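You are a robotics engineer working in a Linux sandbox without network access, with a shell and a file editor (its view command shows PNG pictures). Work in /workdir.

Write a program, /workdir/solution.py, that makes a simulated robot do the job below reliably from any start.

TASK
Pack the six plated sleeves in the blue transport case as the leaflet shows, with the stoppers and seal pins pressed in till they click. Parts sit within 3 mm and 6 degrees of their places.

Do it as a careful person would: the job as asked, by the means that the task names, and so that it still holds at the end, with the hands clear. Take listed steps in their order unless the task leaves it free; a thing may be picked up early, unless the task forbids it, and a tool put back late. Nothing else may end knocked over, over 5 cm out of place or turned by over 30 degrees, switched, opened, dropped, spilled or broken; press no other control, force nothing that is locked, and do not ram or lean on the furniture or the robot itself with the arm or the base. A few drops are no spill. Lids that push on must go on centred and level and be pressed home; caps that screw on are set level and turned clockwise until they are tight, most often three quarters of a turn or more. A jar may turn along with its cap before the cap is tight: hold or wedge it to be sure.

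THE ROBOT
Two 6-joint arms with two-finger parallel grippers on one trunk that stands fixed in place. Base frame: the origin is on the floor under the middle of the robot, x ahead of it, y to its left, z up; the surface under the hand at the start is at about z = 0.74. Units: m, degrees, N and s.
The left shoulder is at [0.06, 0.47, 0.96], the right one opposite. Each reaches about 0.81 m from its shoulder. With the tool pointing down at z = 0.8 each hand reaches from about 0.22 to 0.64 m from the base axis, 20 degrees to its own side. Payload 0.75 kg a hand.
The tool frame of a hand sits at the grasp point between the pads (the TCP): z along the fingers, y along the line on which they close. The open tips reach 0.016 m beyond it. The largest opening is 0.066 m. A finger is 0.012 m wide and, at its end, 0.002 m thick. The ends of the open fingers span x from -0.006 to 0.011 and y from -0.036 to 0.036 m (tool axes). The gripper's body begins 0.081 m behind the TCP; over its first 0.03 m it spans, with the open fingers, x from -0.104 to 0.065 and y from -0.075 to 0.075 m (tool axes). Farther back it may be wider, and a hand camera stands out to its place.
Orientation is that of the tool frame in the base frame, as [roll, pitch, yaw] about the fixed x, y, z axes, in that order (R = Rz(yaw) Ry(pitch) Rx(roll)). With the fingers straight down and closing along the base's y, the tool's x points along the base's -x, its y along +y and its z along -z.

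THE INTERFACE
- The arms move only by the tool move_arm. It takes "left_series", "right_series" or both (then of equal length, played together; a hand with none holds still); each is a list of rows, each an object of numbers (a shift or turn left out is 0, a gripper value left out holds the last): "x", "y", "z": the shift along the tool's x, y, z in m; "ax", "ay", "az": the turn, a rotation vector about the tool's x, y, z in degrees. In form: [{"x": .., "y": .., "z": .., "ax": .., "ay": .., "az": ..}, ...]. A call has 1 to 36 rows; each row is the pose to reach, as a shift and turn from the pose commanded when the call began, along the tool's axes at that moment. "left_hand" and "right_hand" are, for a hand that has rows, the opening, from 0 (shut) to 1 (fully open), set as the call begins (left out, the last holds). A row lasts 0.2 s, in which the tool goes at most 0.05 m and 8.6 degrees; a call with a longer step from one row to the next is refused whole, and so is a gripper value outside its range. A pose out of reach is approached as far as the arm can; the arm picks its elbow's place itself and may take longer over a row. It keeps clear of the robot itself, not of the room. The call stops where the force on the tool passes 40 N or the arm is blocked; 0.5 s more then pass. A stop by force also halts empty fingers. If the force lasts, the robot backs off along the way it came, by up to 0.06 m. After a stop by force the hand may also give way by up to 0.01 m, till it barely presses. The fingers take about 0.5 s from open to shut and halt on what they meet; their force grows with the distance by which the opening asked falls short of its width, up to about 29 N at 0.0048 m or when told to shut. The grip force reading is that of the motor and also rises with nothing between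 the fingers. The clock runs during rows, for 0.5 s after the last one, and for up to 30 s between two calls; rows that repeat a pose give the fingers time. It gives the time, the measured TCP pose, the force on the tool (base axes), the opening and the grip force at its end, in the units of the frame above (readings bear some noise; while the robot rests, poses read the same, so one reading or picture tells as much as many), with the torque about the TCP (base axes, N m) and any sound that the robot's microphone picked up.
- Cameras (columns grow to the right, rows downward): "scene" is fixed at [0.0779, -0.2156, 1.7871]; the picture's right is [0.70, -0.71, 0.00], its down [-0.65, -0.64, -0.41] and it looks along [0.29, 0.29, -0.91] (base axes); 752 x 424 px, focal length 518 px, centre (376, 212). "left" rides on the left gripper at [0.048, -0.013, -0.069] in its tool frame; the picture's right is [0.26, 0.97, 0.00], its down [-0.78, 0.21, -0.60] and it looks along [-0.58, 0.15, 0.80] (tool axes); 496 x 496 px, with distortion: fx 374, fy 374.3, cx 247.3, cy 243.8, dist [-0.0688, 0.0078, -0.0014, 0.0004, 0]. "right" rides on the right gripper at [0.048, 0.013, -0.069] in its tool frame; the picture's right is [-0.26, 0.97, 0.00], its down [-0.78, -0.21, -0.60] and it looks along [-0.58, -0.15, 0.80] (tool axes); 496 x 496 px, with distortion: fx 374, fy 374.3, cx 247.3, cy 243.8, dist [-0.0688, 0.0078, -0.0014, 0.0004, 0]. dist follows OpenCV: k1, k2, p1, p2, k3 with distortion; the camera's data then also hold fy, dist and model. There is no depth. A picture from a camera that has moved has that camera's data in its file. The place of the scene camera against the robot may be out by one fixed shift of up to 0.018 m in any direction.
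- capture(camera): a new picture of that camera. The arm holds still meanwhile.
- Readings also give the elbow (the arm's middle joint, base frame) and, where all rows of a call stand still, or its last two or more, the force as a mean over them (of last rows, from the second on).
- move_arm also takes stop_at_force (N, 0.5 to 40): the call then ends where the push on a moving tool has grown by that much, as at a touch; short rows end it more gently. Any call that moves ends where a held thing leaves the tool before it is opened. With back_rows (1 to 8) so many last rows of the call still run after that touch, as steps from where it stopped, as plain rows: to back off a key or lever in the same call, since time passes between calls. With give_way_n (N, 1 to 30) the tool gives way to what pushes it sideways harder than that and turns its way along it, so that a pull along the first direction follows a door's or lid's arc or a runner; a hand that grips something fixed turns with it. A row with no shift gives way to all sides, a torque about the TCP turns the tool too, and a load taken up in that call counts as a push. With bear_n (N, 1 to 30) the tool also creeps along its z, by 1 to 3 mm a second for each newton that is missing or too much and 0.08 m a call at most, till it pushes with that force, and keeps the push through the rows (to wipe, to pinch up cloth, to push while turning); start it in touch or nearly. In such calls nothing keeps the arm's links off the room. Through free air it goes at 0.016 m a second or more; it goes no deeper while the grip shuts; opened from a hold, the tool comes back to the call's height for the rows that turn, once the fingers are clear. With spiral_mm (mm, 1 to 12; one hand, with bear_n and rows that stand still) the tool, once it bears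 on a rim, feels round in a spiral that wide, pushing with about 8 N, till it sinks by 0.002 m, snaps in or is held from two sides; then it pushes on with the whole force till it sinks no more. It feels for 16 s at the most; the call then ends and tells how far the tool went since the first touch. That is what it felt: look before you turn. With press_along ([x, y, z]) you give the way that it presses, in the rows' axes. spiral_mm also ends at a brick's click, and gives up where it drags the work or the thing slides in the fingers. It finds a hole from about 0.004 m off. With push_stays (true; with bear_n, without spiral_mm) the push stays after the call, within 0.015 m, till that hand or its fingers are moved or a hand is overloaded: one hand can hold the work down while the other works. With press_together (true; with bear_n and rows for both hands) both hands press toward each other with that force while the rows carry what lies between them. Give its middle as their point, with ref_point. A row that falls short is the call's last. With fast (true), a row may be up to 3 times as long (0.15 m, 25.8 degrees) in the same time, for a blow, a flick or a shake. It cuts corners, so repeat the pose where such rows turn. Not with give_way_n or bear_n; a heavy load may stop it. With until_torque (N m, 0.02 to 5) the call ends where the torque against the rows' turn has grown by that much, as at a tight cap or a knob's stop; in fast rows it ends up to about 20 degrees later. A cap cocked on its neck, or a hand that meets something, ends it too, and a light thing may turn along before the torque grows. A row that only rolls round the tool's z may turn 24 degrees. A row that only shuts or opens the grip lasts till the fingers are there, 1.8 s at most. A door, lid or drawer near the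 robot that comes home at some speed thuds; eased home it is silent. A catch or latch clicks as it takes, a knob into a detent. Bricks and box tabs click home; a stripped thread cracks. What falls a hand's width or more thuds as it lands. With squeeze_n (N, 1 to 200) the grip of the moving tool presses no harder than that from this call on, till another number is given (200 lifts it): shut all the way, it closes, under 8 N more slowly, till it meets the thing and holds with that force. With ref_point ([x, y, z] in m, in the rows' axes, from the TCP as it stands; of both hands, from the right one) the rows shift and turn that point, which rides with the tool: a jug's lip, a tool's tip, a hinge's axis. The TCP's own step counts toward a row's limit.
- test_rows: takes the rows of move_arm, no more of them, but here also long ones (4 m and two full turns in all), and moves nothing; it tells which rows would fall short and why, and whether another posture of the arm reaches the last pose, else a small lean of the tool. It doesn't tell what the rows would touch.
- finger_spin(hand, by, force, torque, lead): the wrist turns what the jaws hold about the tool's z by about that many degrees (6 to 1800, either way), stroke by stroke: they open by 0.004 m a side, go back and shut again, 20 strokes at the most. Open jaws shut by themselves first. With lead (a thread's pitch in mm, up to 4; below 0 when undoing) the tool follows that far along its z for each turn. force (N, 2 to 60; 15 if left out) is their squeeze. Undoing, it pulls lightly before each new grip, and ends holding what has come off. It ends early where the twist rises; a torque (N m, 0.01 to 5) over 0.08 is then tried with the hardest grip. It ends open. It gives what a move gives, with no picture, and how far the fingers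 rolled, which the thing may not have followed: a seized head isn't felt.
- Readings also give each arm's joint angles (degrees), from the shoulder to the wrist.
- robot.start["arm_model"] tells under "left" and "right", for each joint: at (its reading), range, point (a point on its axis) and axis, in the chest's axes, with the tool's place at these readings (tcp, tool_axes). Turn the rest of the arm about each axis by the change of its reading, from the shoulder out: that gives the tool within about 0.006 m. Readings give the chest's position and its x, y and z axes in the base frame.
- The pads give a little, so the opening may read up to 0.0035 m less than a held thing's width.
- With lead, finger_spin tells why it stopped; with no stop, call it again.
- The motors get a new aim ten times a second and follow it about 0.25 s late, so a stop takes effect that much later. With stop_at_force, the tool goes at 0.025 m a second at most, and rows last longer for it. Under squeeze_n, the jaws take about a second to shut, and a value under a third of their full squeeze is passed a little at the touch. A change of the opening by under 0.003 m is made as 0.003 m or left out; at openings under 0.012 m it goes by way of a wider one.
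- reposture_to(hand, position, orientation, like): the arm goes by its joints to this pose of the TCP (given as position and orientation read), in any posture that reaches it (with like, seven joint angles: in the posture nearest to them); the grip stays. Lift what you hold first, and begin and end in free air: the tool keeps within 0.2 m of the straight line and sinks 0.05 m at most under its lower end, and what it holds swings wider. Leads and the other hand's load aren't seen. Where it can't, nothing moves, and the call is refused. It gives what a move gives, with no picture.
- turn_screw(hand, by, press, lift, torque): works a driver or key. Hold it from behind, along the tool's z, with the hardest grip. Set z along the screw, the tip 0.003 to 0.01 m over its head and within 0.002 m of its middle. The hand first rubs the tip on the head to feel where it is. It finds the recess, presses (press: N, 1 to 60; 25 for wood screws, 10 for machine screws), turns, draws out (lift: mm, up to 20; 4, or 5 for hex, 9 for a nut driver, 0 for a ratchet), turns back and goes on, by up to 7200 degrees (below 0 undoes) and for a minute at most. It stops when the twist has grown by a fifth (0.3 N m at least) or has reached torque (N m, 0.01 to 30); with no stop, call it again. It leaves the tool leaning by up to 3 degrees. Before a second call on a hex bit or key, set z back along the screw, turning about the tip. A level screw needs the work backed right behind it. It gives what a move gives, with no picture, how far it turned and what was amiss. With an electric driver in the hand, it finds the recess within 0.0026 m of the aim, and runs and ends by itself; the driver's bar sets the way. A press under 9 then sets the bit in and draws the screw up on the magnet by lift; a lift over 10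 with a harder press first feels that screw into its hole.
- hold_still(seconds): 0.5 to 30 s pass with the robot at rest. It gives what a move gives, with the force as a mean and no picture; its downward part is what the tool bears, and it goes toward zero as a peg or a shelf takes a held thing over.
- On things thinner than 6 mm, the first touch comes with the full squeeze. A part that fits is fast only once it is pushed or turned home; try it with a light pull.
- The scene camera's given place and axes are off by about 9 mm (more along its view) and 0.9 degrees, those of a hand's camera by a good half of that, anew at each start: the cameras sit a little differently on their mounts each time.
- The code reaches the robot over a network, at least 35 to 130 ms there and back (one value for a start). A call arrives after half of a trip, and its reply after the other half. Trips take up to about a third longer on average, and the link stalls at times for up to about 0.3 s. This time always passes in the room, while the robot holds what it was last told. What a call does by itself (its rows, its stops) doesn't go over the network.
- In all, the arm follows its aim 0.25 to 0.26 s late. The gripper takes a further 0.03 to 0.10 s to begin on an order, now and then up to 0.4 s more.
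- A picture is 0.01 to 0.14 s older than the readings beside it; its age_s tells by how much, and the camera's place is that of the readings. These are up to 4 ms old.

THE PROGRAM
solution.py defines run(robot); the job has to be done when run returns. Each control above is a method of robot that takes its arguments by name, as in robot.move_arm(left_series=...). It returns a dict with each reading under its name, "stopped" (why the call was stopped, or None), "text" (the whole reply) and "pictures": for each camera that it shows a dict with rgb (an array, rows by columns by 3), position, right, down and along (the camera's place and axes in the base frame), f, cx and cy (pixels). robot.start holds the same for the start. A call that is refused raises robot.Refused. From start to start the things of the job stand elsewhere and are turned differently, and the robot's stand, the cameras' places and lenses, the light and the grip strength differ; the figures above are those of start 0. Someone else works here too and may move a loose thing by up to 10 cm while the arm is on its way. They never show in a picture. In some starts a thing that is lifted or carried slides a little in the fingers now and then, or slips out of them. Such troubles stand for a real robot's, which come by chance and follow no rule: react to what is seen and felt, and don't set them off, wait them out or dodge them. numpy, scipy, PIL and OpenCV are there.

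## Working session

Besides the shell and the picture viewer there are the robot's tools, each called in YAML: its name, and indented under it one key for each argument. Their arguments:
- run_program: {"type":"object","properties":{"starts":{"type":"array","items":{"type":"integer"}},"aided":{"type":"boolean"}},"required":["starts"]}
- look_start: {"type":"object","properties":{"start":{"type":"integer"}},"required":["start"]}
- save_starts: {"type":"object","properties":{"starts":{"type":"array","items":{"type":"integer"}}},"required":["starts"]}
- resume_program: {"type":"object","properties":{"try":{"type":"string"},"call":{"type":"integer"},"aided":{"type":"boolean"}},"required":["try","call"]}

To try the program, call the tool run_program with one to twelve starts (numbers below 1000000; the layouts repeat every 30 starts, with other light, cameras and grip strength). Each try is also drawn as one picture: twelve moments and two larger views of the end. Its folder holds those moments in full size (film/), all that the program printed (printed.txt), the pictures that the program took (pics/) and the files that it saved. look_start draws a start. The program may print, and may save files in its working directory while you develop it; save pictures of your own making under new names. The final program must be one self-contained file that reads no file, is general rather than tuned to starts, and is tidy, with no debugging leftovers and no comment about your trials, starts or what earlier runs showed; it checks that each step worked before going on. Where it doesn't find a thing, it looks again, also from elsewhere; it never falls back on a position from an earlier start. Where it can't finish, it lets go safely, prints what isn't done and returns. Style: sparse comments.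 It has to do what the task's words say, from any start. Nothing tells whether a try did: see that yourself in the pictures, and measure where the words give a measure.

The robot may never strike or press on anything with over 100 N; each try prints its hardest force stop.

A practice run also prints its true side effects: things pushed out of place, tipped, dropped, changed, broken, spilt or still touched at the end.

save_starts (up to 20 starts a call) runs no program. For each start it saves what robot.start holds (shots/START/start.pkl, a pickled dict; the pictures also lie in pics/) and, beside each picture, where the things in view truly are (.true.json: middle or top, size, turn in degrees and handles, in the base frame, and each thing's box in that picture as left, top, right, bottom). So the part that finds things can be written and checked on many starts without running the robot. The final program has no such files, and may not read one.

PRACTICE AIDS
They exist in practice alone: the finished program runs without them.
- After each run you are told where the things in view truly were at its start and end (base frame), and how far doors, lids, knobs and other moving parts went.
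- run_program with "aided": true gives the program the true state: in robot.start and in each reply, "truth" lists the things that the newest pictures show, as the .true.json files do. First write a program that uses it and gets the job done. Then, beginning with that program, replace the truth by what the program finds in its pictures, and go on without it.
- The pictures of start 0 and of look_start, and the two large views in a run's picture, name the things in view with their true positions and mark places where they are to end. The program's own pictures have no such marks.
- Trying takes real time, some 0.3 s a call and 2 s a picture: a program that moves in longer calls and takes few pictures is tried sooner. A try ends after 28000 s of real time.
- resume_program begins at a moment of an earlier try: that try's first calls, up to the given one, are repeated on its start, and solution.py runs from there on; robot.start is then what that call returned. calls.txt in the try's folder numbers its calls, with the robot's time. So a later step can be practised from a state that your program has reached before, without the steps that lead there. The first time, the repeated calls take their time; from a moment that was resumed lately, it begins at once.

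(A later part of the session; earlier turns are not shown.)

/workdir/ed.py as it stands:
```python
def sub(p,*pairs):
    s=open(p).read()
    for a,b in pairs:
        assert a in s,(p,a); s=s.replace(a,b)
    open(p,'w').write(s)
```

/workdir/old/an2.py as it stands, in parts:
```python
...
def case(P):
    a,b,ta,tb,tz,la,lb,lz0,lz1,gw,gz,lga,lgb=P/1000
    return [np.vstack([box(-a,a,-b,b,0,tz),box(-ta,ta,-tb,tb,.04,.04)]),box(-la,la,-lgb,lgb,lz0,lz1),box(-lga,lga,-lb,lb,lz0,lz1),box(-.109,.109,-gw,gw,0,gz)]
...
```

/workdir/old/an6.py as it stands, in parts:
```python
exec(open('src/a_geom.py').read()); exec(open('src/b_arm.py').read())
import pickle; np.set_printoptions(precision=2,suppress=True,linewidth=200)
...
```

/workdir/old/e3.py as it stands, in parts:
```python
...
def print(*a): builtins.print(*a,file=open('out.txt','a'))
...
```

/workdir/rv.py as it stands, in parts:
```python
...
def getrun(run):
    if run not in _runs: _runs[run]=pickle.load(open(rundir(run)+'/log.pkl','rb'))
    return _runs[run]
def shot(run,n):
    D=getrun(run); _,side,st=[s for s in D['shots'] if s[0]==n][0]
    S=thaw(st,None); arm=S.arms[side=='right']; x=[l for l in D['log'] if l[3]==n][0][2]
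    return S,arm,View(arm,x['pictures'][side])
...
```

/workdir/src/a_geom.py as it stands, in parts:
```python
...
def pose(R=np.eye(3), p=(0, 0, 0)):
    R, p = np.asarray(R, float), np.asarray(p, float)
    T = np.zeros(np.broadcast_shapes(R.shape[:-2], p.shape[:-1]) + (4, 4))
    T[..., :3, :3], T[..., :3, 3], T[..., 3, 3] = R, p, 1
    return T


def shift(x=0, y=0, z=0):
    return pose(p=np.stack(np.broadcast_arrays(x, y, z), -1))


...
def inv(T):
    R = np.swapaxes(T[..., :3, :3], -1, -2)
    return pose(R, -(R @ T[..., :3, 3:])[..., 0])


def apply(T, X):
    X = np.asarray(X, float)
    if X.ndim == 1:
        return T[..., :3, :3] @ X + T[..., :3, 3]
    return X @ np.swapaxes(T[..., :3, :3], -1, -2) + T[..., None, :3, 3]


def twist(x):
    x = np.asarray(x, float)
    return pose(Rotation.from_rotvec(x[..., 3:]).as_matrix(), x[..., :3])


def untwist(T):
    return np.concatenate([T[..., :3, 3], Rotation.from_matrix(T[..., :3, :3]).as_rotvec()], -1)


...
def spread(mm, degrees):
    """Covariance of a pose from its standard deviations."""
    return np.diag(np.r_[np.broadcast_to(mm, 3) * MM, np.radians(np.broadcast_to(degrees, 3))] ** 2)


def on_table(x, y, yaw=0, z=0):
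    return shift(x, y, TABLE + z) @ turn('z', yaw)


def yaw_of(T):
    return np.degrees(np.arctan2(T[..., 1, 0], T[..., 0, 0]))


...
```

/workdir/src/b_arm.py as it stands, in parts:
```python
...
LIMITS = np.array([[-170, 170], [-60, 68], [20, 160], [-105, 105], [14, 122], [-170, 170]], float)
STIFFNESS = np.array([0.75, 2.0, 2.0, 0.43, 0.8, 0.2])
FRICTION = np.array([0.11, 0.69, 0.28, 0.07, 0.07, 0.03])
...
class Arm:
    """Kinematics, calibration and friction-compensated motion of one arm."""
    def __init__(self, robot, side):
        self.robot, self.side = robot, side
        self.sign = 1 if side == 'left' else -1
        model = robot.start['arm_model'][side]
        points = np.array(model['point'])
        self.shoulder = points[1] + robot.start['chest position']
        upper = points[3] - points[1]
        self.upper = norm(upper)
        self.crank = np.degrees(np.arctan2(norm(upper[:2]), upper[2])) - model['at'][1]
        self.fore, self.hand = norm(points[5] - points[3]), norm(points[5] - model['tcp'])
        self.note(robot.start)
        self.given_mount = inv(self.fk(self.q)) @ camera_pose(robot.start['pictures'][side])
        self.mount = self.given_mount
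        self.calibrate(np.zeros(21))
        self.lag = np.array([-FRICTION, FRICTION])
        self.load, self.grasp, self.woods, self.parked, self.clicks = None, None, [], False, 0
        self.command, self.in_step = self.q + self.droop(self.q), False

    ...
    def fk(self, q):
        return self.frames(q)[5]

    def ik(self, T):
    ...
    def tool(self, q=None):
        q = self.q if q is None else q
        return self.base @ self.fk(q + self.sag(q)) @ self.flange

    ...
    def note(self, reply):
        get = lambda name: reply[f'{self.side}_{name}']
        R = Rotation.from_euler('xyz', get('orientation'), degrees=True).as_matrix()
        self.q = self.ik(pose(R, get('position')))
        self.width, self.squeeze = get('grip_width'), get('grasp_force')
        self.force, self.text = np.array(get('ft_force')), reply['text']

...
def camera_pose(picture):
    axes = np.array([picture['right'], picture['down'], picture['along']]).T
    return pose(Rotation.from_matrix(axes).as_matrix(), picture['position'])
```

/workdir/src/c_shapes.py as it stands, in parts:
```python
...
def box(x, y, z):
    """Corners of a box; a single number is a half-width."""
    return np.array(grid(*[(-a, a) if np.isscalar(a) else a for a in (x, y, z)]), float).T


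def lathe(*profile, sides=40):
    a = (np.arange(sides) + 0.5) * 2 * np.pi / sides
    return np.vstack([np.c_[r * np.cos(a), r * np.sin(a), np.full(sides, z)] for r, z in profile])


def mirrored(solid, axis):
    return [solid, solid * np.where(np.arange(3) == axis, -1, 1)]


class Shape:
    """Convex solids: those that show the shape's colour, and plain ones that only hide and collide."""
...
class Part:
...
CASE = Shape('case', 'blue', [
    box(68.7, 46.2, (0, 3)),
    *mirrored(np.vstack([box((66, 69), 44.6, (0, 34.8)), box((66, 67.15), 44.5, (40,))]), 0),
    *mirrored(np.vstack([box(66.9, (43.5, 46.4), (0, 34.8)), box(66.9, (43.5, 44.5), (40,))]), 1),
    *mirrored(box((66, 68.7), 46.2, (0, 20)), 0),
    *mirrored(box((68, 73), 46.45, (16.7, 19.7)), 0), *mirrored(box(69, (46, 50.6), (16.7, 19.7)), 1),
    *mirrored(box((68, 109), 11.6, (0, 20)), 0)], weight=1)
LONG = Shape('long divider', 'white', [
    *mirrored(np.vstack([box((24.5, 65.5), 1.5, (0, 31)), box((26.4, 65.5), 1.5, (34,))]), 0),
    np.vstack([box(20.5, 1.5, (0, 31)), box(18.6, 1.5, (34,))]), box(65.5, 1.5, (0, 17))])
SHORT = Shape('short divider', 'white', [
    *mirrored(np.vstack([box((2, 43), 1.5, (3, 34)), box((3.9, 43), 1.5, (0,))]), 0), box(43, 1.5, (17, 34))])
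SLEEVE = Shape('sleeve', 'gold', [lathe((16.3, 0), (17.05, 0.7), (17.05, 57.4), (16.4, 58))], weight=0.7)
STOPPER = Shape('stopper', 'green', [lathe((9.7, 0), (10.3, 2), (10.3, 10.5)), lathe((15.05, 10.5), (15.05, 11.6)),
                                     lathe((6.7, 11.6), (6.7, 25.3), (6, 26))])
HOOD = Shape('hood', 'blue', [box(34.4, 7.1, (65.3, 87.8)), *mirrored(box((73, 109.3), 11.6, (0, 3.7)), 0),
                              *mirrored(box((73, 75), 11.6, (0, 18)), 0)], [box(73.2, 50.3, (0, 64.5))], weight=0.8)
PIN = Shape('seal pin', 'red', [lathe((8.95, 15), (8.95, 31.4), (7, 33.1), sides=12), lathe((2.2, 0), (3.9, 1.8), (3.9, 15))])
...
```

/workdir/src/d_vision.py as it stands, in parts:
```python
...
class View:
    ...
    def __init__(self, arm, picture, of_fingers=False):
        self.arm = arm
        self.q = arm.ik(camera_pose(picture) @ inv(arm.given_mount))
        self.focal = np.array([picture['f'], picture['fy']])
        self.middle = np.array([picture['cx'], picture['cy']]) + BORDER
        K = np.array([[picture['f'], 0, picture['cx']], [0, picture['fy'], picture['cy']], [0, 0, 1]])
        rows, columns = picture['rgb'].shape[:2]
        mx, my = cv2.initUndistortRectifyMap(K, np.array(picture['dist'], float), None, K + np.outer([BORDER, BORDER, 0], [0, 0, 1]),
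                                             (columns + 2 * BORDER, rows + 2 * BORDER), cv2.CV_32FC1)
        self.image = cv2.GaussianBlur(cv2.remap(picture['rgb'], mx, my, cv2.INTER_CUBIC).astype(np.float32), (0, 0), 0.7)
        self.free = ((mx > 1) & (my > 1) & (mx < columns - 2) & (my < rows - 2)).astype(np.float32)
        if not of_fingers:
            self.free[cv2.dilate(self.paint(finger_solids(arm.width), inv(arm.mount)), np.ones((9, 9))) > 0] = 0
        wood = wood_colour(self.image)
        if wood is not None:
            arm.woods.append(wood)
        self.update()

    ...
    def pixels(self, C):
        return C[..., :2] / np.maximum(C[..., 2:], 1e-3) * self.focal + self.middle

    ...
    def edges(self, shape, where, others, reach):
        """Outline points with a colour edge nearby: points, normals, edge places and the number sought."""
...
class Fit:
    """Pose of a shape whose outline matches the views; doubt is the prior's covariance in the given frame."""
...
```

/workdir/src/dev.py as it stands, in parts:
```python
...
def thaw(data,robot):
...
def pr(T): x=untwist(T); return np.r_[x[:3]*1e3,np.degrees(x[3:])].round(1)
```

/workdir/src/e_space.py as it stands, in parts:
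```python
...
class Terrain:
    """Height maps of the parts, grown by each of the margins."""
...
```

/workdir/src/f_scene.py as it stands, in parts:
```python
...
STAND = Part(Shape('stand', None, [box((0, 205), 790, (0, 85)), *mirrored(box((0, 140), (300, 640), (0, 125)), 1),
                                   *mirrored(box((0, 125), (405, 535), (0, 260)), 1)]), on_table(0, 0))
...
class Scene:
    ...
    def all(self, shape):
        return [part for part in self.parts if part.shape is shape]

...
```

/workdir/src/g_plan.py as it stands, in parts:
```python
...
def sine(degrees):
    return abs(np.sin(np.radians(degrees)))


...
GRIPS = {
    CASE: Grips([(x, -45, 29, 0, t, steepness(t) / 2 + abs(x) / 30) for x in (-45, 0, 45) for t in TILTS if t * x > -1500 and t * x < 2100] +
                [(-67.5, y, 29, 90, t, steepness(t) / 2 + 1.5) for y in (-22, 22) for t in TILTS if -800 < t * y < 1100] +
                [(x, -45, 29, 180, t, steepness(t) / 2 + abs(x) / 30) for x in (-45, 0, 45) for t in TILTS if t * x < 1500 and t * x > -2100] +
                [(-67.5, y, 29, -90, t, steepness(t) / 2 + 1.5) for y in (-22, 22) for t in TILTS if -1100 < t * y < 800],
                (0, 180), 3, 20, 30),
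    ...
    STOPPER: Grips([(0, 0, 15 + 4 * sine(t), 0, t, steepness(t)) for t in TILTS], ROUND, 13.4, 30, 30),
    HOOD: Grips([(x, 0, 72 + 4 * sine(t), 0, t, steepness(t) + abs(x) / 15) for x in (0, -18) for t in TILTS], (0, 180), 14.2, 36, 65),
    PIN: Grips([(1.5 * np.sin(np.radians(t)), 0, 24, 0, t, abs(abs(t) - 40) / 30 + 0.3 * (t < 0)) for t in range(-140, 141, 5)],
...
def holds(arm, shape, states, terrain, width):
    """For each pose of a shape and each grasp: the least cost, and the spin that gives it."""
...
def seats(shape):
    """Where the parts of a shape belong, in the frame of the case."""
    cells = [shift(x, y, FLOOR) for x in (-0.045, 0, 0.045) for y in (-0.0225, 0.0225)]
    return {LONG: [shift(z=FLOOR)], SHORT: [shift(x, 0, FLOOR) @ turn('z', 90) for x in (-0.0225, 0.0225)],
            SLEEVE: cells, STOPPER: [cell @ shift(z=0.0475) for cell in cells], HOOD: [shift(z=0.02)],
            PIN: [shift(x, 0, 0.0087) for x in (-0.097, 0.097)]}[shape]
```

```bash
cd /workdir; cat > t14.py <<'E'
from rv import *
D=getrun('18_0')
for n in (819,826,833,840):
    S,arm,v=shot('18_0',n)
    print(n,'tool vs view',pr(inv(arm.tool())@arm.tool(v.q)),arm.q,v.q, 'pin',arm.load.pose[:3,3]*1e3, 'seat',[(S.case.pose@s)[:3,3]*1e3 for s in seats(PIN)][0], yaw_of(arm.load.pose))
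E
python3 t14.py
```

```text
819 tool vs view [-1.  -1.8  1.3 -0.   0.  -0. ] [  30.05   47.88   81.13   69.32   50.29 -115.59] [  30.16   48.23   80.36   69.     50.35 -115.05] pin [470.55 -50.96 772.9 ] seat [470.19 -52.67 748.7 ] 97.79326705379702
826 tool vs view [-1.1 -1.7  1.2  0.   0.  -0. ] [  29.79   48.4    80.42   69.07   50.93 -114.71] [  29.9    48.7    79.72   68.79   50.95 -114.19] pin [471.5  -51.17 771.77] seat [470.48 -52.69 748.7 ] 97.53714987387691
833 tool vs view [-1.3 -1.5  1.4 -0.   0.  -0. ] [  29.78   48.43   80.43   69.23   51.02 -115.64] [  29.92   48.72   79.73   68.95   51.04 -115.11] pin [471.37 -50.42 771.86] seat [470.49 -52.78 748.7 ] 98.06104623235173
840 tool vs view [-0.9 -1.5  1.4 -0.  -0.  -0. ] [  29.59   48.45   80.38   69.56   51.41 -115.97] [  29.7    48.8    79.7    69.42   51.47 -115.6 ] pin [471.85 -50.63 772.75] seat [470.43 -52.71 748.7 ] 98.17242523945261
```

```bash
cd /workdir; cat > t14.py <<'E'
from rv import *
D=getrun('18_0')
import types
R=types.SimpleNamespace(start=D['log'][0][2]); A={s:Arm(R,s) for s in('left','right')}
last={}
k=0
for n,kw,x,i in D['log'][1:]:
    if 'left_position' in x: lastx=x
    if n=='capture' and kw['camera']!='scene':
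        s=kw['camera']; a=A[s]; a.note(lastx); Tc=camera_pose(x['pictures'][s])@inv(a.given_mount); T=a.fk(a.q)
        k+=1
        if k%7==0: print(i,s,lastx['time_s'],'tool',pr(inv(T)@Tc),'world',((Tc-T)[:3,3]*1e3).round(1),'w',a.width,'q',a.q.round(0),'j',np.delete(lastx[s+'_joint angles'],2)-a.q, 'left_position' in x)
print(x.keys())
E
python3 t14.py
```

```text
19 right 43.6 tool [-0.2 -0.   0.4  0.  -0.   0. ] world [ 0.1 -0.  -0.5] w 0.0299 q [  5.  -4. 117.  -0.  77.  -0.] j [ 0.03  0.06 -0.    0.01 -0.05  0.  ] False
34 left 76.5 tool [ 0.3  0.3  0.  -0.   0.  -0. ] world [ 0.2  0.4 -0. ] w 0.0661 q [-72. -10. 113.  -0.  78.  -0.] j [143.82   0.06  -0.04   0.     0.08   0.22] False
49 right 106.7 tool [-1.2 -1.   0.6  0.1 -0.   0. ] world [ 1.3  0.8 -0.6] w 0.0661 q [ 72. -10. 113.  -0.  77.   0.] j [ 0.01 -0.02  0.04  0.   -0.02 -0.01] False
64 right 147.4 tool [ 0.2 -2.3  0.6  0.  -0.   0. ] world [0.2 2.4 0.1] w 0.0661 q [  39.   56.   26.   13.   85. -143.] j [-0.05  0.12 -0.17 -0.07  0.02  0.02] False
78 right 186.9 tool [-0.8 -0.4  1.1  0.1 -0.   0. ] world [ 1.4 -0.  -0.2] w 0.0661 q [ 84.  41.  69. -50.  65.  85.] j [-0.02  0.09 -0.09  0.03  0.04 -0.11] False
94 left 243.4 tool [-0.2  0.2  0.4 -0.   0.  -0. ] world [ 0.3  0.2 -0.3] w 0.0661 q [-67.  49.  38.  16.  90. -50.] j [133.25   0.06  -0.07 -32.66   0.12  99.87] False
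109 left 289.4 tool [ 0.7  0.2 -0.1  0.   0.   0. ] world [ 0.3  0.7 -0.1] w 0.018 q [  1.  53.  48. -17.  81. 105.] j [  -2.22   -0.     -0.04   34.05   -0.01 -209.51] False
144 left 332.0 tool [ 0.4  0.8  0.1 -0.  -0.  -0. ] world [ 0.9  0.4 -0.2] w 0.002 q [-42.  49.  59. -12.  63.  56.] j [  83.2     0.09   -0.12   23.24    0.06 -111.38] False
169 left 370.7 tool [ 0.2  0.3  0.3 -0.  -0.   0.1] world [-0.1  0.3 -0.3] w 0.002 q [-47.  46.  62.   4.  67. -46.] j [93.98 -0.02  0.1  -8.24  0.01 90.92] False
197 left 404.9 tool [ 1.   0.2 -0.2  0.   0.  -0. ] world [ 0.3  0.9 -0.1] w 0.018 q [  2.  47.  64. -22.  73. 109.] j [  -3.74   -0.09    0.15   44.28   -0.08 -218.55] False
232 left 449.9 tool [-0.5  0.3  0.2  0.1 -0.1 -0. ] world [ 0.5  0.2 -0. ] w 0.002 q [-53.  51.  59.  18.  58. -58.] j [106.62  -0.04   0.11 -35.44  -0.06 115.46] False
263 left 494.6 tool [ 0.2  0.6  0.3  0.  -0.1  0. ] world [ 0.3  0.5 -0.3] w 0.0339 q [-43.  38.  74.  -2.  56.   1.] j [86.22 -0.06  0.02  4.53 -0.06 -1.24] False
292 left 538.0 tool [ 0.1  0.5 -0.1  0.  -0.1 -0. ] world [0.2 0.5 0. ] w 0.0336 q [-42.  41.  68.   2.  54. -10.] j [83.22  0.04  0.06 -4.83 -0.03 18.9 ] False
324 left 583.6 tool [ 0.3  0.3  0.3 -0.  -0.  -0. ] world [ 0.2  0.4 -0.4] w 0.0339 q [-46.  44.  61.  -5.  64.  19.] j [ 91.36  -0.01  -0.07   9.1   -0.   -37.87] False
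364 left 634.1 tool [ 0.2  0.4  0.4 -0.  -0.   0. ] world [ 0.2  0.3 -0.5] w 0.0336 q [-25.  47.  67.  -4.  36.   6.] j [ 49.36   0.03  -0.07   8.65   0.08 -12.05] False
391 left 673.5 tool [-0.3 -0.1  0.5  0.1 -0.1  0. ] world [ 0.4  0.1 -0.3] w 0.0339 q [-50.   5. 134.  30.  38. -96.] j [ 99.25   0.03  -0.   -59.46  -0.06 191.96] False
426 left 724.9 tool [-0.2 -0.5 -0.   0.  -0.1 -0. ] world [ 0.4 -0.3  0.1] w 0.0336 q [ -37.    1.  141.   32.   37. -100.] j [ 73.21   0.01  -0.03 -64.67   0.02 200.83] False
463 left 778.9 tool [-0.2  0.3  0.1 -0.   0.   0. ] world [ 0.3  0.2 -0.1] w 0.0125 q [-45.  23. 113.   2.  34. -16.] j [90.01  0.03 -0.04 -4.87  0.17 31.32] False
494 right 825.1 tool [-0.6 -0.3  0.4  0.1  0.   0. ] world [ 0.8  0.  -0.1] w 0.0299 q [24. 46. 71.  1. 41. -5.] j [-0.    0.01  0.05 -0.06 -0.03  0.1 ] False
547 right 886.9 tool [-1.2 -0.6  0.7  0.1 -0.  -0. ] world [ 1.3  0.7 -0.2] w 0.0125 q [51. 46. 67. -2. 43.  3.] j [ 0.01  0.05 -0.18 -0.06  0.07 -0.05] False
584 left 944.5 tool [ 0.3  0.5  0.2 -0.   0.  -0. ] world [ 0.2  0.5 -0.3] w 0.0125 q [-48.  40.  78.   3.  40.  -7.] j [95.41  0.07 -0.07 -6.    0.18 13.64] False
616 left 986.7 tool [-0.   0.4  0.1  0.  -0.1 -0. ] world [ 0.3  0.2 -0.1] w 0.0125 q [-40.  42.  68.  -2.  53.   4.] j [80.45  0.07 -0.    4.19 -0.04 -7.31] False
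649 left 1031.8 tool [ 0.2  0.2  0.1 -0.  -0.  -0. ] world [ 0.   0.2 -0.2] w 0.0125 q [-44.  46.  62.  -1.  52.  -1.] j [87.82  0.04  0.01  1.66  0.06  1.8 ] False
687 right 1086.1 tool [-1.4 -0.9  0.7  0.1 -0.   0. ] world [ 1.4  1.  -0.1] w 0.0125 q [ 31.  34.  94.  18.  34. -47.] j [ 0.03  0.04 -0.03 -0.04  0.03  0.01] False
720 right 1124.9 tool [-0.6 -1.1 -0.4  0.1 -0.  -0. ] world [ 1.2  0.4 -0.1] w 0.0357 q [ 45.  35.  89. -19.  91. -25.] j [ 0.05  0.02  0.04 -0.1   0.01 -0.07] False
757 right 1178.1 tool [ 1.2 -1.3  1.   0.  -0.  -0. ] world [-1.2  1.7 -0.1] w 0.0229 q [ 43.  48.  59.  36.  47. 116.] j [ 0.01  0.08 -0.13 -0.04  0.05  0.02] False
792 left 1287.8 tool [-0.2  0.5  0.2  0.  -0.   0. ] world [ 0.4  0.4 -0.1] w 0.0165 q [-60.  45.  73.  11.  50. -47.] j [120.08   0.02  -0.03 -22.66   0.06  92.99] False
816 right 1331.4 tool [ 0.9 -0.7  1.  -0.   0.1  0. ] world [-1.3  0.7 -0.2] w 0.0162 q [40. 43. 87. 50. 53. 66.] j [ 0.02 -0.02  0.08  0.12  0.03 -0.13] False
866 right 1390.7 tool [-1.4 -1.6  1.5  0.1 -0.  -0. ] world [1.3 2.2 0.1] w 0.0264 q [  28.   49.   83.   68.   51. -116.] j [ 0.01  0.01 -0.03  0.01 -0.08 -0.02] False
dict_keys(['stopped', 'text', 'taken', 'truth', 'pictures'])
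```

```bash
cd /workdir; cat > t14.py <<'E'
from rv import *
import types
for run in ('18_0','18_8','17_5'):
  D=getrun(run)
  R=types.SimpleNamespace(start=D['log'][0][2]); A={s:Arm(R,s) for s in('left','right')}
  rec={'left':[],'right':[]}
  for n,kw,x,i in D['log'][1:]:
    if 'left_position' in x: lastx=x
    if n=='capture' and kw['camera']!='scene':
        s=kw['camera']; a=A[s]; a.note(lastx); rec[s].append((a.fk(a.q),camera_pose(x['pictures'][s])))
  for s,r in rec.items():
    T,C=map(np.array,zip(*r))
    M=np.concatenate([np.tile(np.eye(3),(len(T),1,1)),T[:,:3,:3]],2).reshape(-1,6); y=(C-T)[:,:3,3].ravel()
    z=np.linalg.lstsq(M,y,rcond=None)[0]; e=(y-M@z).reshape(-1,3)*1e3
    rot=np.degrees(untwist(inv(A[s].given_mount)@inv(T)@C)[:,3:])
    print(run,s,len(T),z*1e3,'res sd',e.std(0),'max',abs(e).max(0),'rot sd',rot.std(0),abs(rot).max(0))
  _runs={}
E
python3 t14.py
```

```text
18_0 left 139 [  0.64   0.31   0.16  47.8  -12.67 -69.24] res sd [0.16 0.16 0.17] max [0.46 0.47 0.69] rot sd [0.03 0.03 0.03] [0.16 0.1  0.13]
18_0 right 64 [  0.17   1.11   0.6   47.77  12.66 -69.34] res sd [0.15 0.17 0.17] max [0.42 0.53 0.52] rot sd [0.04 0.03 0.03] [0.14 0.08 0.1 ]
18_8 left 48 [ -0.72   0.42   0.02  47.8  -12.67 -69.36] res sd [0.18 0.18 0.25] max [0.53 0.44 1.05] rot sd [0.06 0.05 0.07] [0.17 0.15 0.23]
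18_8 right 24 [ -1.13  -0.72   0.57  47.75  12.72 -69.44] res sd [0.18 0.12 0.23] max [0.38 0.3  0.78] rot sd [0.06 0.06 0.03] [0.18 0.12 0.06]Traceback (most recent call last):
  File "/workdir/t14.py", line 12, in <module>
    T,C=map(np.array,zip(*r))
    ^^^
ValueError: not enough values to unpack (expected 2, got 0)
```

```bash
cd /workdir; grep -v "stops so far" runs/018_start0/out.txt | awk '/== call 716/,/== call 758/' | cut -c1-170 | head -12; grep "call 729\|call 730" runs/018_start0/out.txt | cut -c1-300; python3 rv.py 18_0 3 0.85 718 720 728 -718 -720 -728
```

```text
== call 716 t None real 740 hood
   right [ 0.36 -0.27  0.78] goal 0 cost 6.1 grasp [ 0.   0.  74.6] tilt 40
   locate 718 hood 133 139 [-0.   0.2  0.3 -0.   0.4 -0.3] sd [0.16 0.15 0.5 ]
   locate 720 hood 141 159 [-0.9 -0.5  4.  -0.4  0.7 -0.1] sd [0.14 0.24 0.89]
   at grasp [-0.4 -0.3  1.  -0.2  0.4  0.3] q [ 45.01  37.92  89.06 -19.04  88.51 -24.38]
   gripped 0.0154 29.2 [-0.5 -0.2  0.9 -0.2  0.4  0.2]
   in hand 728 hood 119 141 [ 1.5  0.7 -0.1  0.5  0.1 -0. ] sd [0.55 0.09 0.44] [0.25 0.13 0.15] w 0.0154
== call 728 t None real 750 picked
   in hand 732 hood 0 43 [0. 0. 0. 0. 0. 0.] sd [1.5 0.4 1.5] [1.5 4.  1.5] w 0.0
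   locate 732 case 0 0 [0. 0. 0. 0. 0. 0.] sd [4.  4.  1.5]
   off [ 0.3 -1.1 -1.3  0.3 -0.2  0.2]
   in hand 739 hood 0 43 [0. 0. 0. 0. 0. 0.] sd [1.5 0.4 1.5] [1.5 4.  1.5] w 0.0
   [call 729] stopped in row 4 (right hand): the held thing left the tool; the commanded pose is now the measured one ['stops so far: 6, the hardest at 40 N', 'stopped in row 4 (right hand): the held thing left the tool; the commanded pose is now the measured one']
   [call 730] None ['stops so far: 6, the hardest at 40 N']
```

View /workdir/v/a.png

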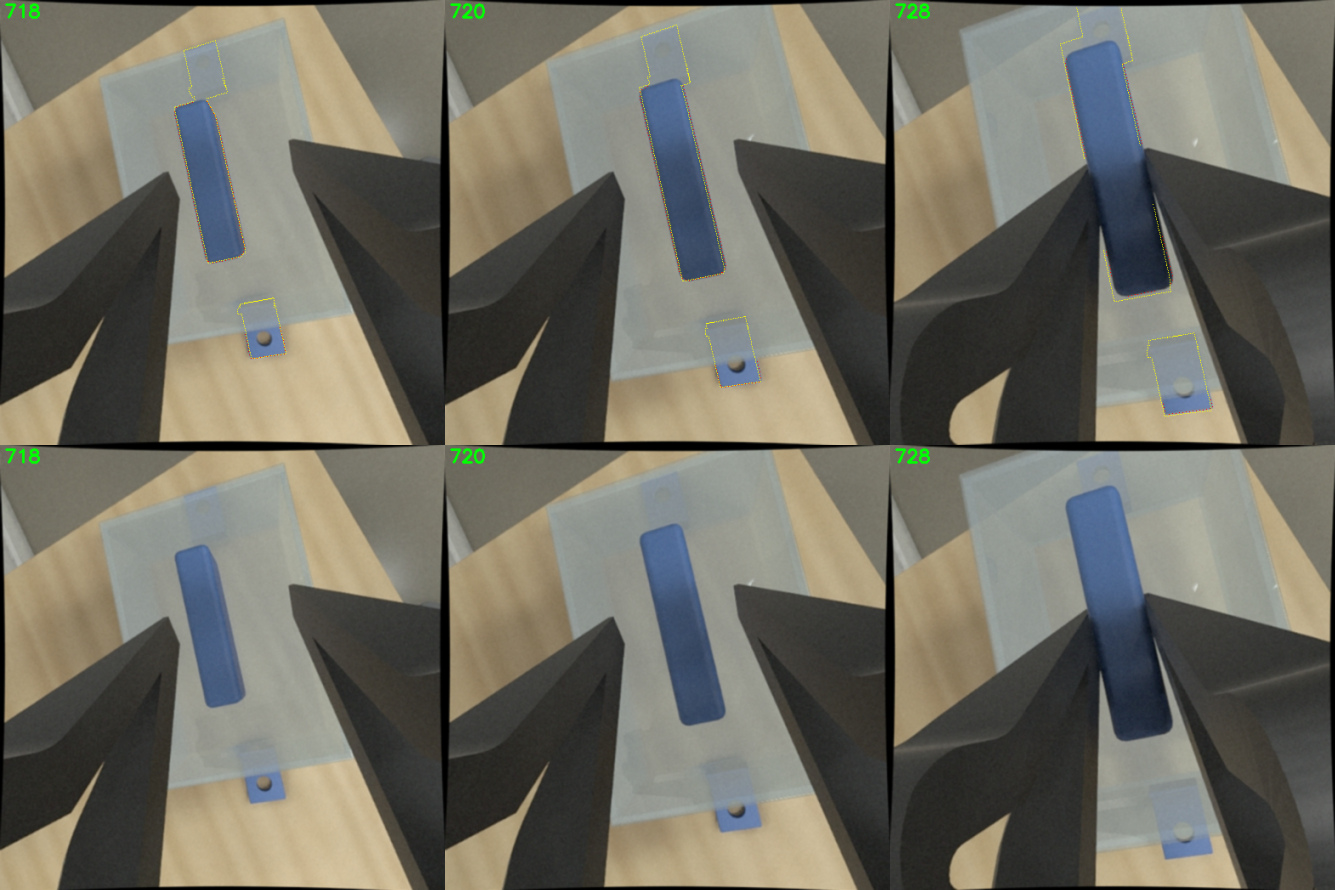

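```bash
cd /workdir; python3 - <<'E'
from ed import sub
sub('src/d_vision.py',("        self.arm = arm\n        self.q = arm.ik(camera_pose(picture) @ inv(arm.given_mount))\n","        self.arm, self.q = arm, arm.q\n"))
sub('src/b_arm.py',("""        self.given_mount = inv(self.fk(self.q)) @ camera_pose(robot.start['pictures'][side])
        self.mount = self.given_mount
""","""        self.mount = inv(self.fk(self.q)) @ camera_pose(robot.start['pictures'][side])
"""))
sub('src/c_shapes.py',("def mirrored(","""def rounded(x, y, z, radius):
    ball = lathe(*[(radius * np.cos(a), radius * np.sin(a)) for a in np.radians((-75, -45, -15, 15, 45, 75))], sides=12)
    return np.where(ball > 0, [x, y, z[1]], [-x, -y, z[0]]) + ball - radius * np.sign(ball)


def mirrored("""))
E
cat > t14.py <<'E'
from rv import *
from scipy.optimize import minimize
V=[shot('18_0',n) for n in (718,720,728)]
D=getrun('18_0'); print([t for t in D['log'][0][2]['truth'] if 'hood' in t['name']] if isinstance(D['log'][0][2]['truth'],list) else D['log'][0][2]['truth'].keys())
def mk(x): return Shape('hood','blue',[rounded(x[0],x[1],(x[2],x[3]),x[4]),*mirrored(box((73, 109.3), 11.6, (0, 3.7)), 0),*mirrored(box((73, 75), 11.6, (0, 18)), 0)], [box(73.2, 50.3, (0, 64.5))])
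def cost(x,show=False):
    sh=mk(x); c=0
    for S,arm,v in V:
        h=S.all(HOOD)[0]; sd=spread((4,4,1.),(.4,.4,3)) if arm.load is None else spread(2,2)
        f=Fit(sh,h.pose,[v],[],shift(*h.centre),sd,(8,4,3),spread(0,0))
        X,N,e,n=v.edges(sh,f.pose,[],3); m=(N*v.pixels(apply(v.from_world@f.pose,X))).sum(1)-e
        c+=np.log(1+m**2/.25).mean()+.02*f.change@np.linalg.inv(sd)@f.change
        if show: print(f.hits,f.sought,pr(twist(f.change)),m.std().round(2),np.median(abs(m)).round(2))
    return c
for x in ([34.4,7.1,65.3,87.8,.01],[35,8,64,88,2],[35,8,64,88,3],[35,8,62,88,3],[35,8,64,88,4],[35,8,64,89,3]): print(x,cost(x,True))
r=minimize(cost,[35,8,64,88,3],method='Nelder-Mead',options=dict(maxfev=150,initial_simplex=np.array([35,8,64,88,3])+np.vstack([np.zeros(5),np.eye(5)*.6]))); print(r.x,cost(r.x,True))
E
python3 t14.py
```

```text
[{'name': 'clear hood', 'centre': [0.359, -0.275, 0.784], 'size': [0.218, 0.1, 0.088], 'yaw': -105.0, 'tilt': 0, 'foot_top_z': [0.74, 0.828]}]
133 139 [-1.6 -0.2  0.2 -0.   0.5 -0.4] 0.68 0.46
109 158 [-1.8 -0.5  1.9 -0.1  0.8 -0.3] 0.98 0.86
117 139 [-2.1 -1.4  1.7 -0.4 -0.4  0.3] 0.57 0.14
[34.4, 7.1, 65.3, 87.8, 0.01] 2.571725903149192
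130 137 [-1.1 -0.5 -0.9  0.1 -0.3  0. ] 0.53 0.42
151 156 [-1.2 -0.3 -0.5  0.1 -0.1  0.2] 0.42 0.08
121 131 [-0.9 -0.3 -4.5  0.6 -0.8  0.5] 0.65 0.15
[35, 8, 64, 88, 2] 1.5013485732802074
134 137 [-1.4 -0.5  0.1 -0.  -0.  -0.1] 0.36 0.22
154 155 [-1.3 -0.3  0.4  0.   0.2  0.1] 0.21 0.12
128 129 [-1.1 -0.3 -3.6  0.5 -0.4  0.5] 0.33 0.14
[35, 8, 64, 88, 3] 0.7702370613835475
130 137 [-1.2 -0.5 -0.  -0.  -0.1 -0. ] 0.46 0.32
154 155 [-1.3 -0.3  0.3  0.   0.2  0.1] 0.22 0.1
128 129 [-1.1 -0.3 -3.6  0.5 -0.5  0.5] 0.34 0.13
[35, 8, 62, 88, 3] 0.9384012849367196
136 138 [-1.6 -0.5  1.2 -0.2  0.3 -0.3] 0.28 0.2
153 154 [-1.4 -0.4  1.5 -0.2  0.3  0.1] 0.25 0.19
128 130 [-1.2 -0.4 -2.5  0.2 -0.3  0.4] 0.46 0.18
[35, 8, 64, 88, 4] 1.0488098456246608
129 136 [-1.3 -0.4 -0.7  0.  -0.2 -0.1] 0.43 0.22
155 155 [-1.3 -0.3 -0.4  0.1  0.1  0.2] 0.26 0.09
129 129 [-1.  -0.2 -4.5  0.7 -0.6  0.5] 0.37 0.17
[35, 8, 64, 89, 3] 1.000217359272079
135 136 [-1.4 -0.5  0.6 -0.1  0.1 -0.2] 0.31 0.22
154 155 [-1.3 -0.4  0.9 -0.1  0.2  0.1] 0.18 0.1
129 130 [-1.1 -0.4 -3.   0.3 -0.4  0.5] 0.29 0.13
[35.01  8.04 64.43 87.61  3.3 ] 0.641157948298142
```

```bash
cd /workdir; python3 - <<'E'
from ed import sub
sub('src/c_shapes.py',("box(34.4, 7.1, (65.3, 87.8))","rounded(35, 8, (64, 88), 3)"),("(0, 20)), 0)], weight=1)","(0, 20)), 0)], weight=2)"),("weight=0.7","weight=1.4"),("weight=0.8","weight=1.6"))
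sub('src/b_arm.py',("[0.75, 2.0, 2.0, 0.43, 0.8, 0.2]","[1.5, 4.0, 4.0, 0.86, 1.6, 0.4]"))
sub('src/g_plan.py',("72 + 4 * sine(t)","69 + 4 * sine(t)"),("(0, 180), 14.2, 36, 65","(0, 180), 16, 36, 65"))
E
cat mkscenes.py devtools.py lay.py | head -120; cat t13.py | head -30; ls shots
```

```text
# offline layouts from the truth files (pins / block / leaflet are guessed)
from lay import things
import numpy as np
def layout(s,g):
    T=things(s); P=[]; Part,on_table=g['Part'],g['on_table']; rng=np.random.default_rng(s)
    M={'transport case':'CASE','long divider':'LONG','short divider':'SHORT','plated sleeve':'SLEEVE','green stopper':'STOPPER','clear hood':'HOOD'}
    for t in T:
        if t['name'] in M and abs(t['centre'][1])<.68: P.append(Part(g[M[t['name']]],on_table(*t['centre'][:2],t['yaw'] if 'sleeve' not in t['name'] and 'stop' not in t['name'] else 0,t['foot_top_z'][0]-.74)))
    return P,T
if __name__=='__main__':
    for s in range(30): print(s,[(t['name'],t['centre'][:2],t['yaw']) for t in things(s) if t['name'] not in('transport case','long divider','short divider','plated sleeve','green stopper','clear hood')])
from load import *
from sheet import sheet
import cv2,numpy as np
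np.set_printoptions(precision=2,suppress=True,linewidth=200)
def canvas(v,scale=1): return cv2.resize((255*(np.clip(v.image,0,255)/255.)**.75).astype(np.uint8)[...,::-1],None,fx=scale,fy=scale,interpolation=cv2.INTER_CUBIC)
def dots(im,uv,col,scale=1,r=0):
    for p in (uv+.5)*scale-.5: cv2.circle(im,tuple(np.round(p).astype(int).tolist()),r,col,-1)
def overlay(v,parts,scale=1,edges=True,im=None):
    im=canvas(v,scale) if im is None else im
    for p in parts:
        T=v.from_world@p.pose; X,N=v.contour(p.shape,T,2); pr=lambda X:v.pixels(X@T[:3,:3].T+T[:3,3])
        dots(im,pr(X),(0,255,255),scale)
        if edges:
            X,N,e,n=v.edges(p.shape,p.pose,[o for o in parts if o is not p],3); uv=pr(X); dots(im,uv+N*(e-(N*uv).sum(1))[:,None],(0,0,255),scale,int(scale>1))
    return im
from scipy.optimize import least_squares
def sdist(v,solids,T,pts):
    out=np.full(len(pts),1e9)
    for s in solids:
        C=s@T[:3,:3].T+T[:3,3]
        if C[:,2].min()<.008: continue
        uv=v.pixels(C); i=cv2.convexHull(uv.astype(np.float32),returnPoints=False)[:,0]; j=np.roll(i,-1)
        d=uv[j]-uv[i]; n=d[:,::-1]*[1,-1]/(np.linalg.norm(d,axis=1)[:,None]+1e-9); n*=np.sign((n*(uv[i]-uv[i].mean(0))).sum())
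        out=np.minimum(out,(pts@n.T-(n*uv[i]).sum(1)).max(1))
    return out
def fitdims(make,P0,sig,reaches=(8,4,3),f=.6):
    """make(P)-> list of (view, shape, pose, others)"""
    P0=np.array(P0,float);P=P0.copy();sig=np.array(sig,float)
    for reach in reaches:
        pts=[]
        for v,s,T,o in make(P):
            X,N,e,n=v.edges(s,T,o,reach); W=v.from_world@T; uv=v.pixels(X@W[:3,:3].T+W[:3,3]); pts.append(uv+N*(e-(N*uv).sum(1))[:,None])
        def res(z):
            r=np.concatenate([sdist(v,s.solids,v.from_world@T,p) for (v,s,T,o),p in zip(make(P0+z*sig),pts) if len(p)]); sc=max(f,reach/5)
            return np.r_[r/(1+(r/sc)**2)**.35/sc*.5,z]
        def jac(z):
            r=res(z); return np.array([(res(z+e*.02)-r)/.02 for e in np.eye(len(z))]).T
        s=least_squares(res,(P-P0)/sig,jac,max_nfev=6); P=P0+s.x*sig
    print('n',len(s.fun),'med px',np.median(abs(s.fun))*2*f)
    return P
def fitfree(make,P0,sig,views,poses,twist,rounds=4,reach=3):
    """shape params with a free pose per view"""
    P0=np.array(P0,float);P=P0.copy();sig=np.array(sig,float)
    for rnd in range(rounds):
        s=make(P); ds=[make(P+np.eye(len(P))[k]*.05) for k in range(len(P))]
        Hs=np.diag(1/sig**2); gs=(P-P0)/sig**2; med=[];back=[]
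        for k,v in enumerate(views):
            X,N,e,n=v.edges(s,poses[k],[],reach); W=v.from_world@poses[k]; uv=v.pixels(X@W[:3,:3].T+W[:3,3]); p=uv+N*(e-(N*uv).sum(1))[:,None]
            if len(p)<30: back.append(None); continue
            r=sdist(v,s.solids,W,p); w=.3/(.4**2+r**2); med.append(np.median(abs(r)))
            Jp=np.array([sdist(v,d.solids,W,p)-r for d in ds]).T/.05; Jt=np.array([sdist(v,s.solids,W@twist(e*5e-5),p)-r for e in np.eye(6)]).T/5e-5
            A=np.linalg.inv(Jt.T@(Jt*w[:,None])+np.eye(6)*1e3)@(Jt.T*w); back.append((A@r,A@Jp)); Jq=Jp-Jt@(A@Jp)
            Hs+=Jq.T@(Jq*w[:,None]); gs+=Jq.T@(w*r)
        d=-np.linalg.solve(Hs,gs); P+=d
        for k,b in enumerate(back):
            if b: poses[k]=poses[k]@twist(-b[0]-b[1]@d)
        print('med',np.mean(med).round(3))
    return P
class Lite:
    def __init__(s,solids,colour): s.solids=[x*.001 for x in solids]; s.planes=[]; s.colour=colour
import json,glob,numpy as np
def things(s):
    out=[]
    for c in('scene','left','right'):
        for t in json.load(open(f'shots/{s}/pics/000_{c}.true.json'))['things']:
            if not any(t['name']==o['name'] and t['centre']==o['centre'] for o in out): out.append(t)
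    return out
if __name__=='__main__':
  for s in range(30):
    T=things(s); f=lambda n:' '.join('(%.2f %.2f %d)'%(t['centre'][0],t['centre'][1],t['yaw']) for t in T if t['name']==n)
    r=lambda n:max([min(np.hypot(t['centre'][0]-.06,t['centre'][1]-.47*g) for g in(1,-1)) for t in T if t['name']==n] or [0])
    print(s,'case',f('transport case'),'long',f('long divider'),'hood',f('clear hood'),'maxr sl %.2f st %.2f'%(r('plated sleeve'),r('green stopper')))
from lagfit import *
for run in('17_0','17_5'):
  for side in('left','right'):
    a,out,_=data(run,side); q,lead,way=[np.array([o[k] for o in out]) for k in range(3)]
    s=np.sin(np.radians(q[:,1]+a.crank))-.85
    res=[]
    for j in range(6):
        m=way[:,j]!=0; A=np.c_[np.ones(m.sum()),way[m,j],s[m]]; x=np.linalg.lstsq(A,lead[m,j],rcond=None)[0]; res.append(np.r_[x,(lead[m,j]-A@x).std()])
    print(run,side); print(np.array(res).T)
0
1
10
11
12
13
14
15
16
17
18
19
2
20
21
22
23
24
25
26
27
28
29
3
4
5
6
7
8
9
```

```bash
cd /workdir; cat > t15.py <<'E'
from rv import *
import time
D=getrun('18_0'); S=thaw(D['marks'][106],None)
def seatcost(where):
    P=[Part(CASE,where)]; tot=[]
    for shape in(LONG,SHORT,SLEEVE,STOPPER,HOOD,PIN):
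        ter=Terrain([STAND]+P); goals=[where@s for s in seats(shape)]; g=GRIPS[shape]
        c=np.array([(holds(a,shape,goals,ter,g.width+.009)[0]+g.cost) for a in S.arms]).min(2).min(0)
        tot.append(c.max()); P+=[Part(shape,T) for T in goals]
    return np.array(tot)
t=time.time()
for y in (0,.08,.16):
  for x in (.42,.46,.5,.54):
    print(x,y,' | '.join('%d: '%yaw+' '.join('%.1f'%c for c in seatcost(on_table(x,y,yaw))) for yaw in (0,45,70,90,110,135)))
print(time.time()-t)
E
python3 t15.py
```

```text
0.42 0 0: 0.9 0.9 0.6 0.9 1.3 inf | 45: 0.2 0.6 0.6 1.1 0.5 1.5 | 70: 0.3 0.9 0.5 0.9 0.6 1.4 | 90: 0.6 0.8 0.6 1.0 0.9 1.3 | 110: 0.3 0.9 0.5 0.9 0.6 1.3 | 135: 0.3 0.6 0.6 1.0 0.5 1.4
0.46 0 0: 1.5 1.7 0.8 1.6 1.8 inf | 45: 0.4 0.8 0.9 1.9 0.7 1.5 | 70: 0.6 1.4 0.8 1.4 0.9 1.3 | 90: 1.0 1.2 0.8 1.7 1.4 1.3 | 110: 0.6 1.4 0.8 1.4 0.9 1.2 | 135: 0.4 0.9 0.9 1.9 0.7 1.4
0.5 0 0: 2.4 3.6 1.3 2.6 2.6 inf | 45: 0.7 1.2 1.3 2.7 1.0 2.6 | 70: 1.0 1.9 1.2 2.5 1.3 1.3 | 90: 2.1 1.8 1.2 2.6 2.3 1.1 | 110: 1.0 1.9 1.2 2.5 1.4 1.2 | 135: 0.7 1.2 1.4 2.7 1.0 2.5
0.54 0 0: 4.1 inf 2.1 3.3 3.8 inf | 45: 1.3 1.7 2.2 3.5 1.5 3.9 | 70: 1.8 2.8 1.8 3.1 2.1 1.4 | 90: 4.2 3.1 2.0 3.2 4.1 1.1 | 110: 1.9 2.7 1.8 3.1 2.1 1.3 | 135: 1.3 1.7 2.3 3.5 1.5 3.8
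0.42 0.08 0: 0.1 0.4 0.4 0.7 0.4 inf | 45: 0.5 0.3 0.3 0.6 0.8 1.5 | 70: 0.3 0.3 0.3 0.7 0.5 1.3 | 90: 0.1 0.5 0.4 0.8 0.4 1.2 | 110: 0.1 0.8 0.4 0.8 0.3 1.2 | 135: 0.0 1.3 0.4 0.7 0.2 1.5
0.46 0.08 0: 0.3 0.7 0.6 1.0 0.5 inf | 45: 1.2 0.3 0.4 0.8 1.6 1.5 | 70: 0.7 0.4 0.5 0.9 1.0 1.4 | 90: 0.3 0.7 0.6 1.0 0.6 1.3 | 110: 0.2 1.4 0.6 1.0 0.4 1.2 | 135: 0.1 1.8 0.6 1.0 0.3 2.7
0.5 0.08 0: 0.6 1.3 0.9 1.9 0.9 inf | 45: 2.5 0.5 0.6 1.1 2.5 1.6 | 70: 1.8 0.8 0.8 1.5 2.1 1.4 | 90: 0.8 1.0 0.8 1.8 1.1 1.3 | 110: 0.4 2.7 0.9 2.0 0.7 1.3 | 135: 0.2 2.8 0.8 1.8 0.5 4.1
0.54 0.08 0: 1.0 3.2 1.4 2.7 1.4 inf | 45: 3.9 1.0 1.0 2.4 3.7 2.6 | 70: 5.5 1.1 1.2 2.5 4.5 1.3 | 90: 1.7 1.9 1.3 2.6 2.0 1.3 | 110: 0.8 5.1 1.4 2.7 1.2 1.9 | 135: 0.4 5.3 1.3 2.6 0.7 inf
0.42 0.16 0: 0.1 0.4 0.2 0.5 0.2 2.5 | 45: 0.3 0.3 0.2 0.5 0.5 1.3 | 70: 0.2 0.3 0.2 0.5 0.4 1.1 | 90: 0.1 0.4 0.2 0.5 0.3 1.1 | 110: 0.0 0.5 0.2 0.5 0.2 1.4 | 135: 0.0 0.7 0.2 0.5 0.2 3.6
0.46 0.16 0: 0.1 0.4 0.3 0.6 0.2 5.2 | 45: 0.3 0.3 0.2 0.6 0.5 1.4 | 70: 0.2 0.3 0.2 0.6 0.4 1.3 | 90: 0.1 0.4 0.2 0.6 0.3 1.3 | 110: 0.1 0.5 0.3 0.6 0.2 1.9 | 135: 0.0 0.7 0.3 0.6 0.2 inf
0.5 0.16 0: 0.1 0.7 0.4 0.8 0.3 inf | 45: 0.5 0.3 0.3 0.7 0.8 1.6 | 70: 0.5 0.3 0.3 0.7 0.8 1.5 | 90: 0.3 0.4 0.4 0.8 0.5 1.8 | 110: 0.1 0.6 0.4 0.8 0.3 3.4 | 135: 0.0 1.3 0.4 0.8 0.2 inf
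0.54 0.16 0: 0.3 1.6 0.7 1.3 0.5 inf | 45: 1.5 0.4 0.6 0.9 1.9 2.0 | 70: 1.5 0.4 0.6 1.0 1.9 2.0 | 90: 0.7 0.7 0.6 1.2 1.0 3.3 | 110: 0.4 1.1 0.7 1.3 0.6 inf | 135: 0.2 3.7 0.7 1.3 0.4 inf
21.596976280212402
```

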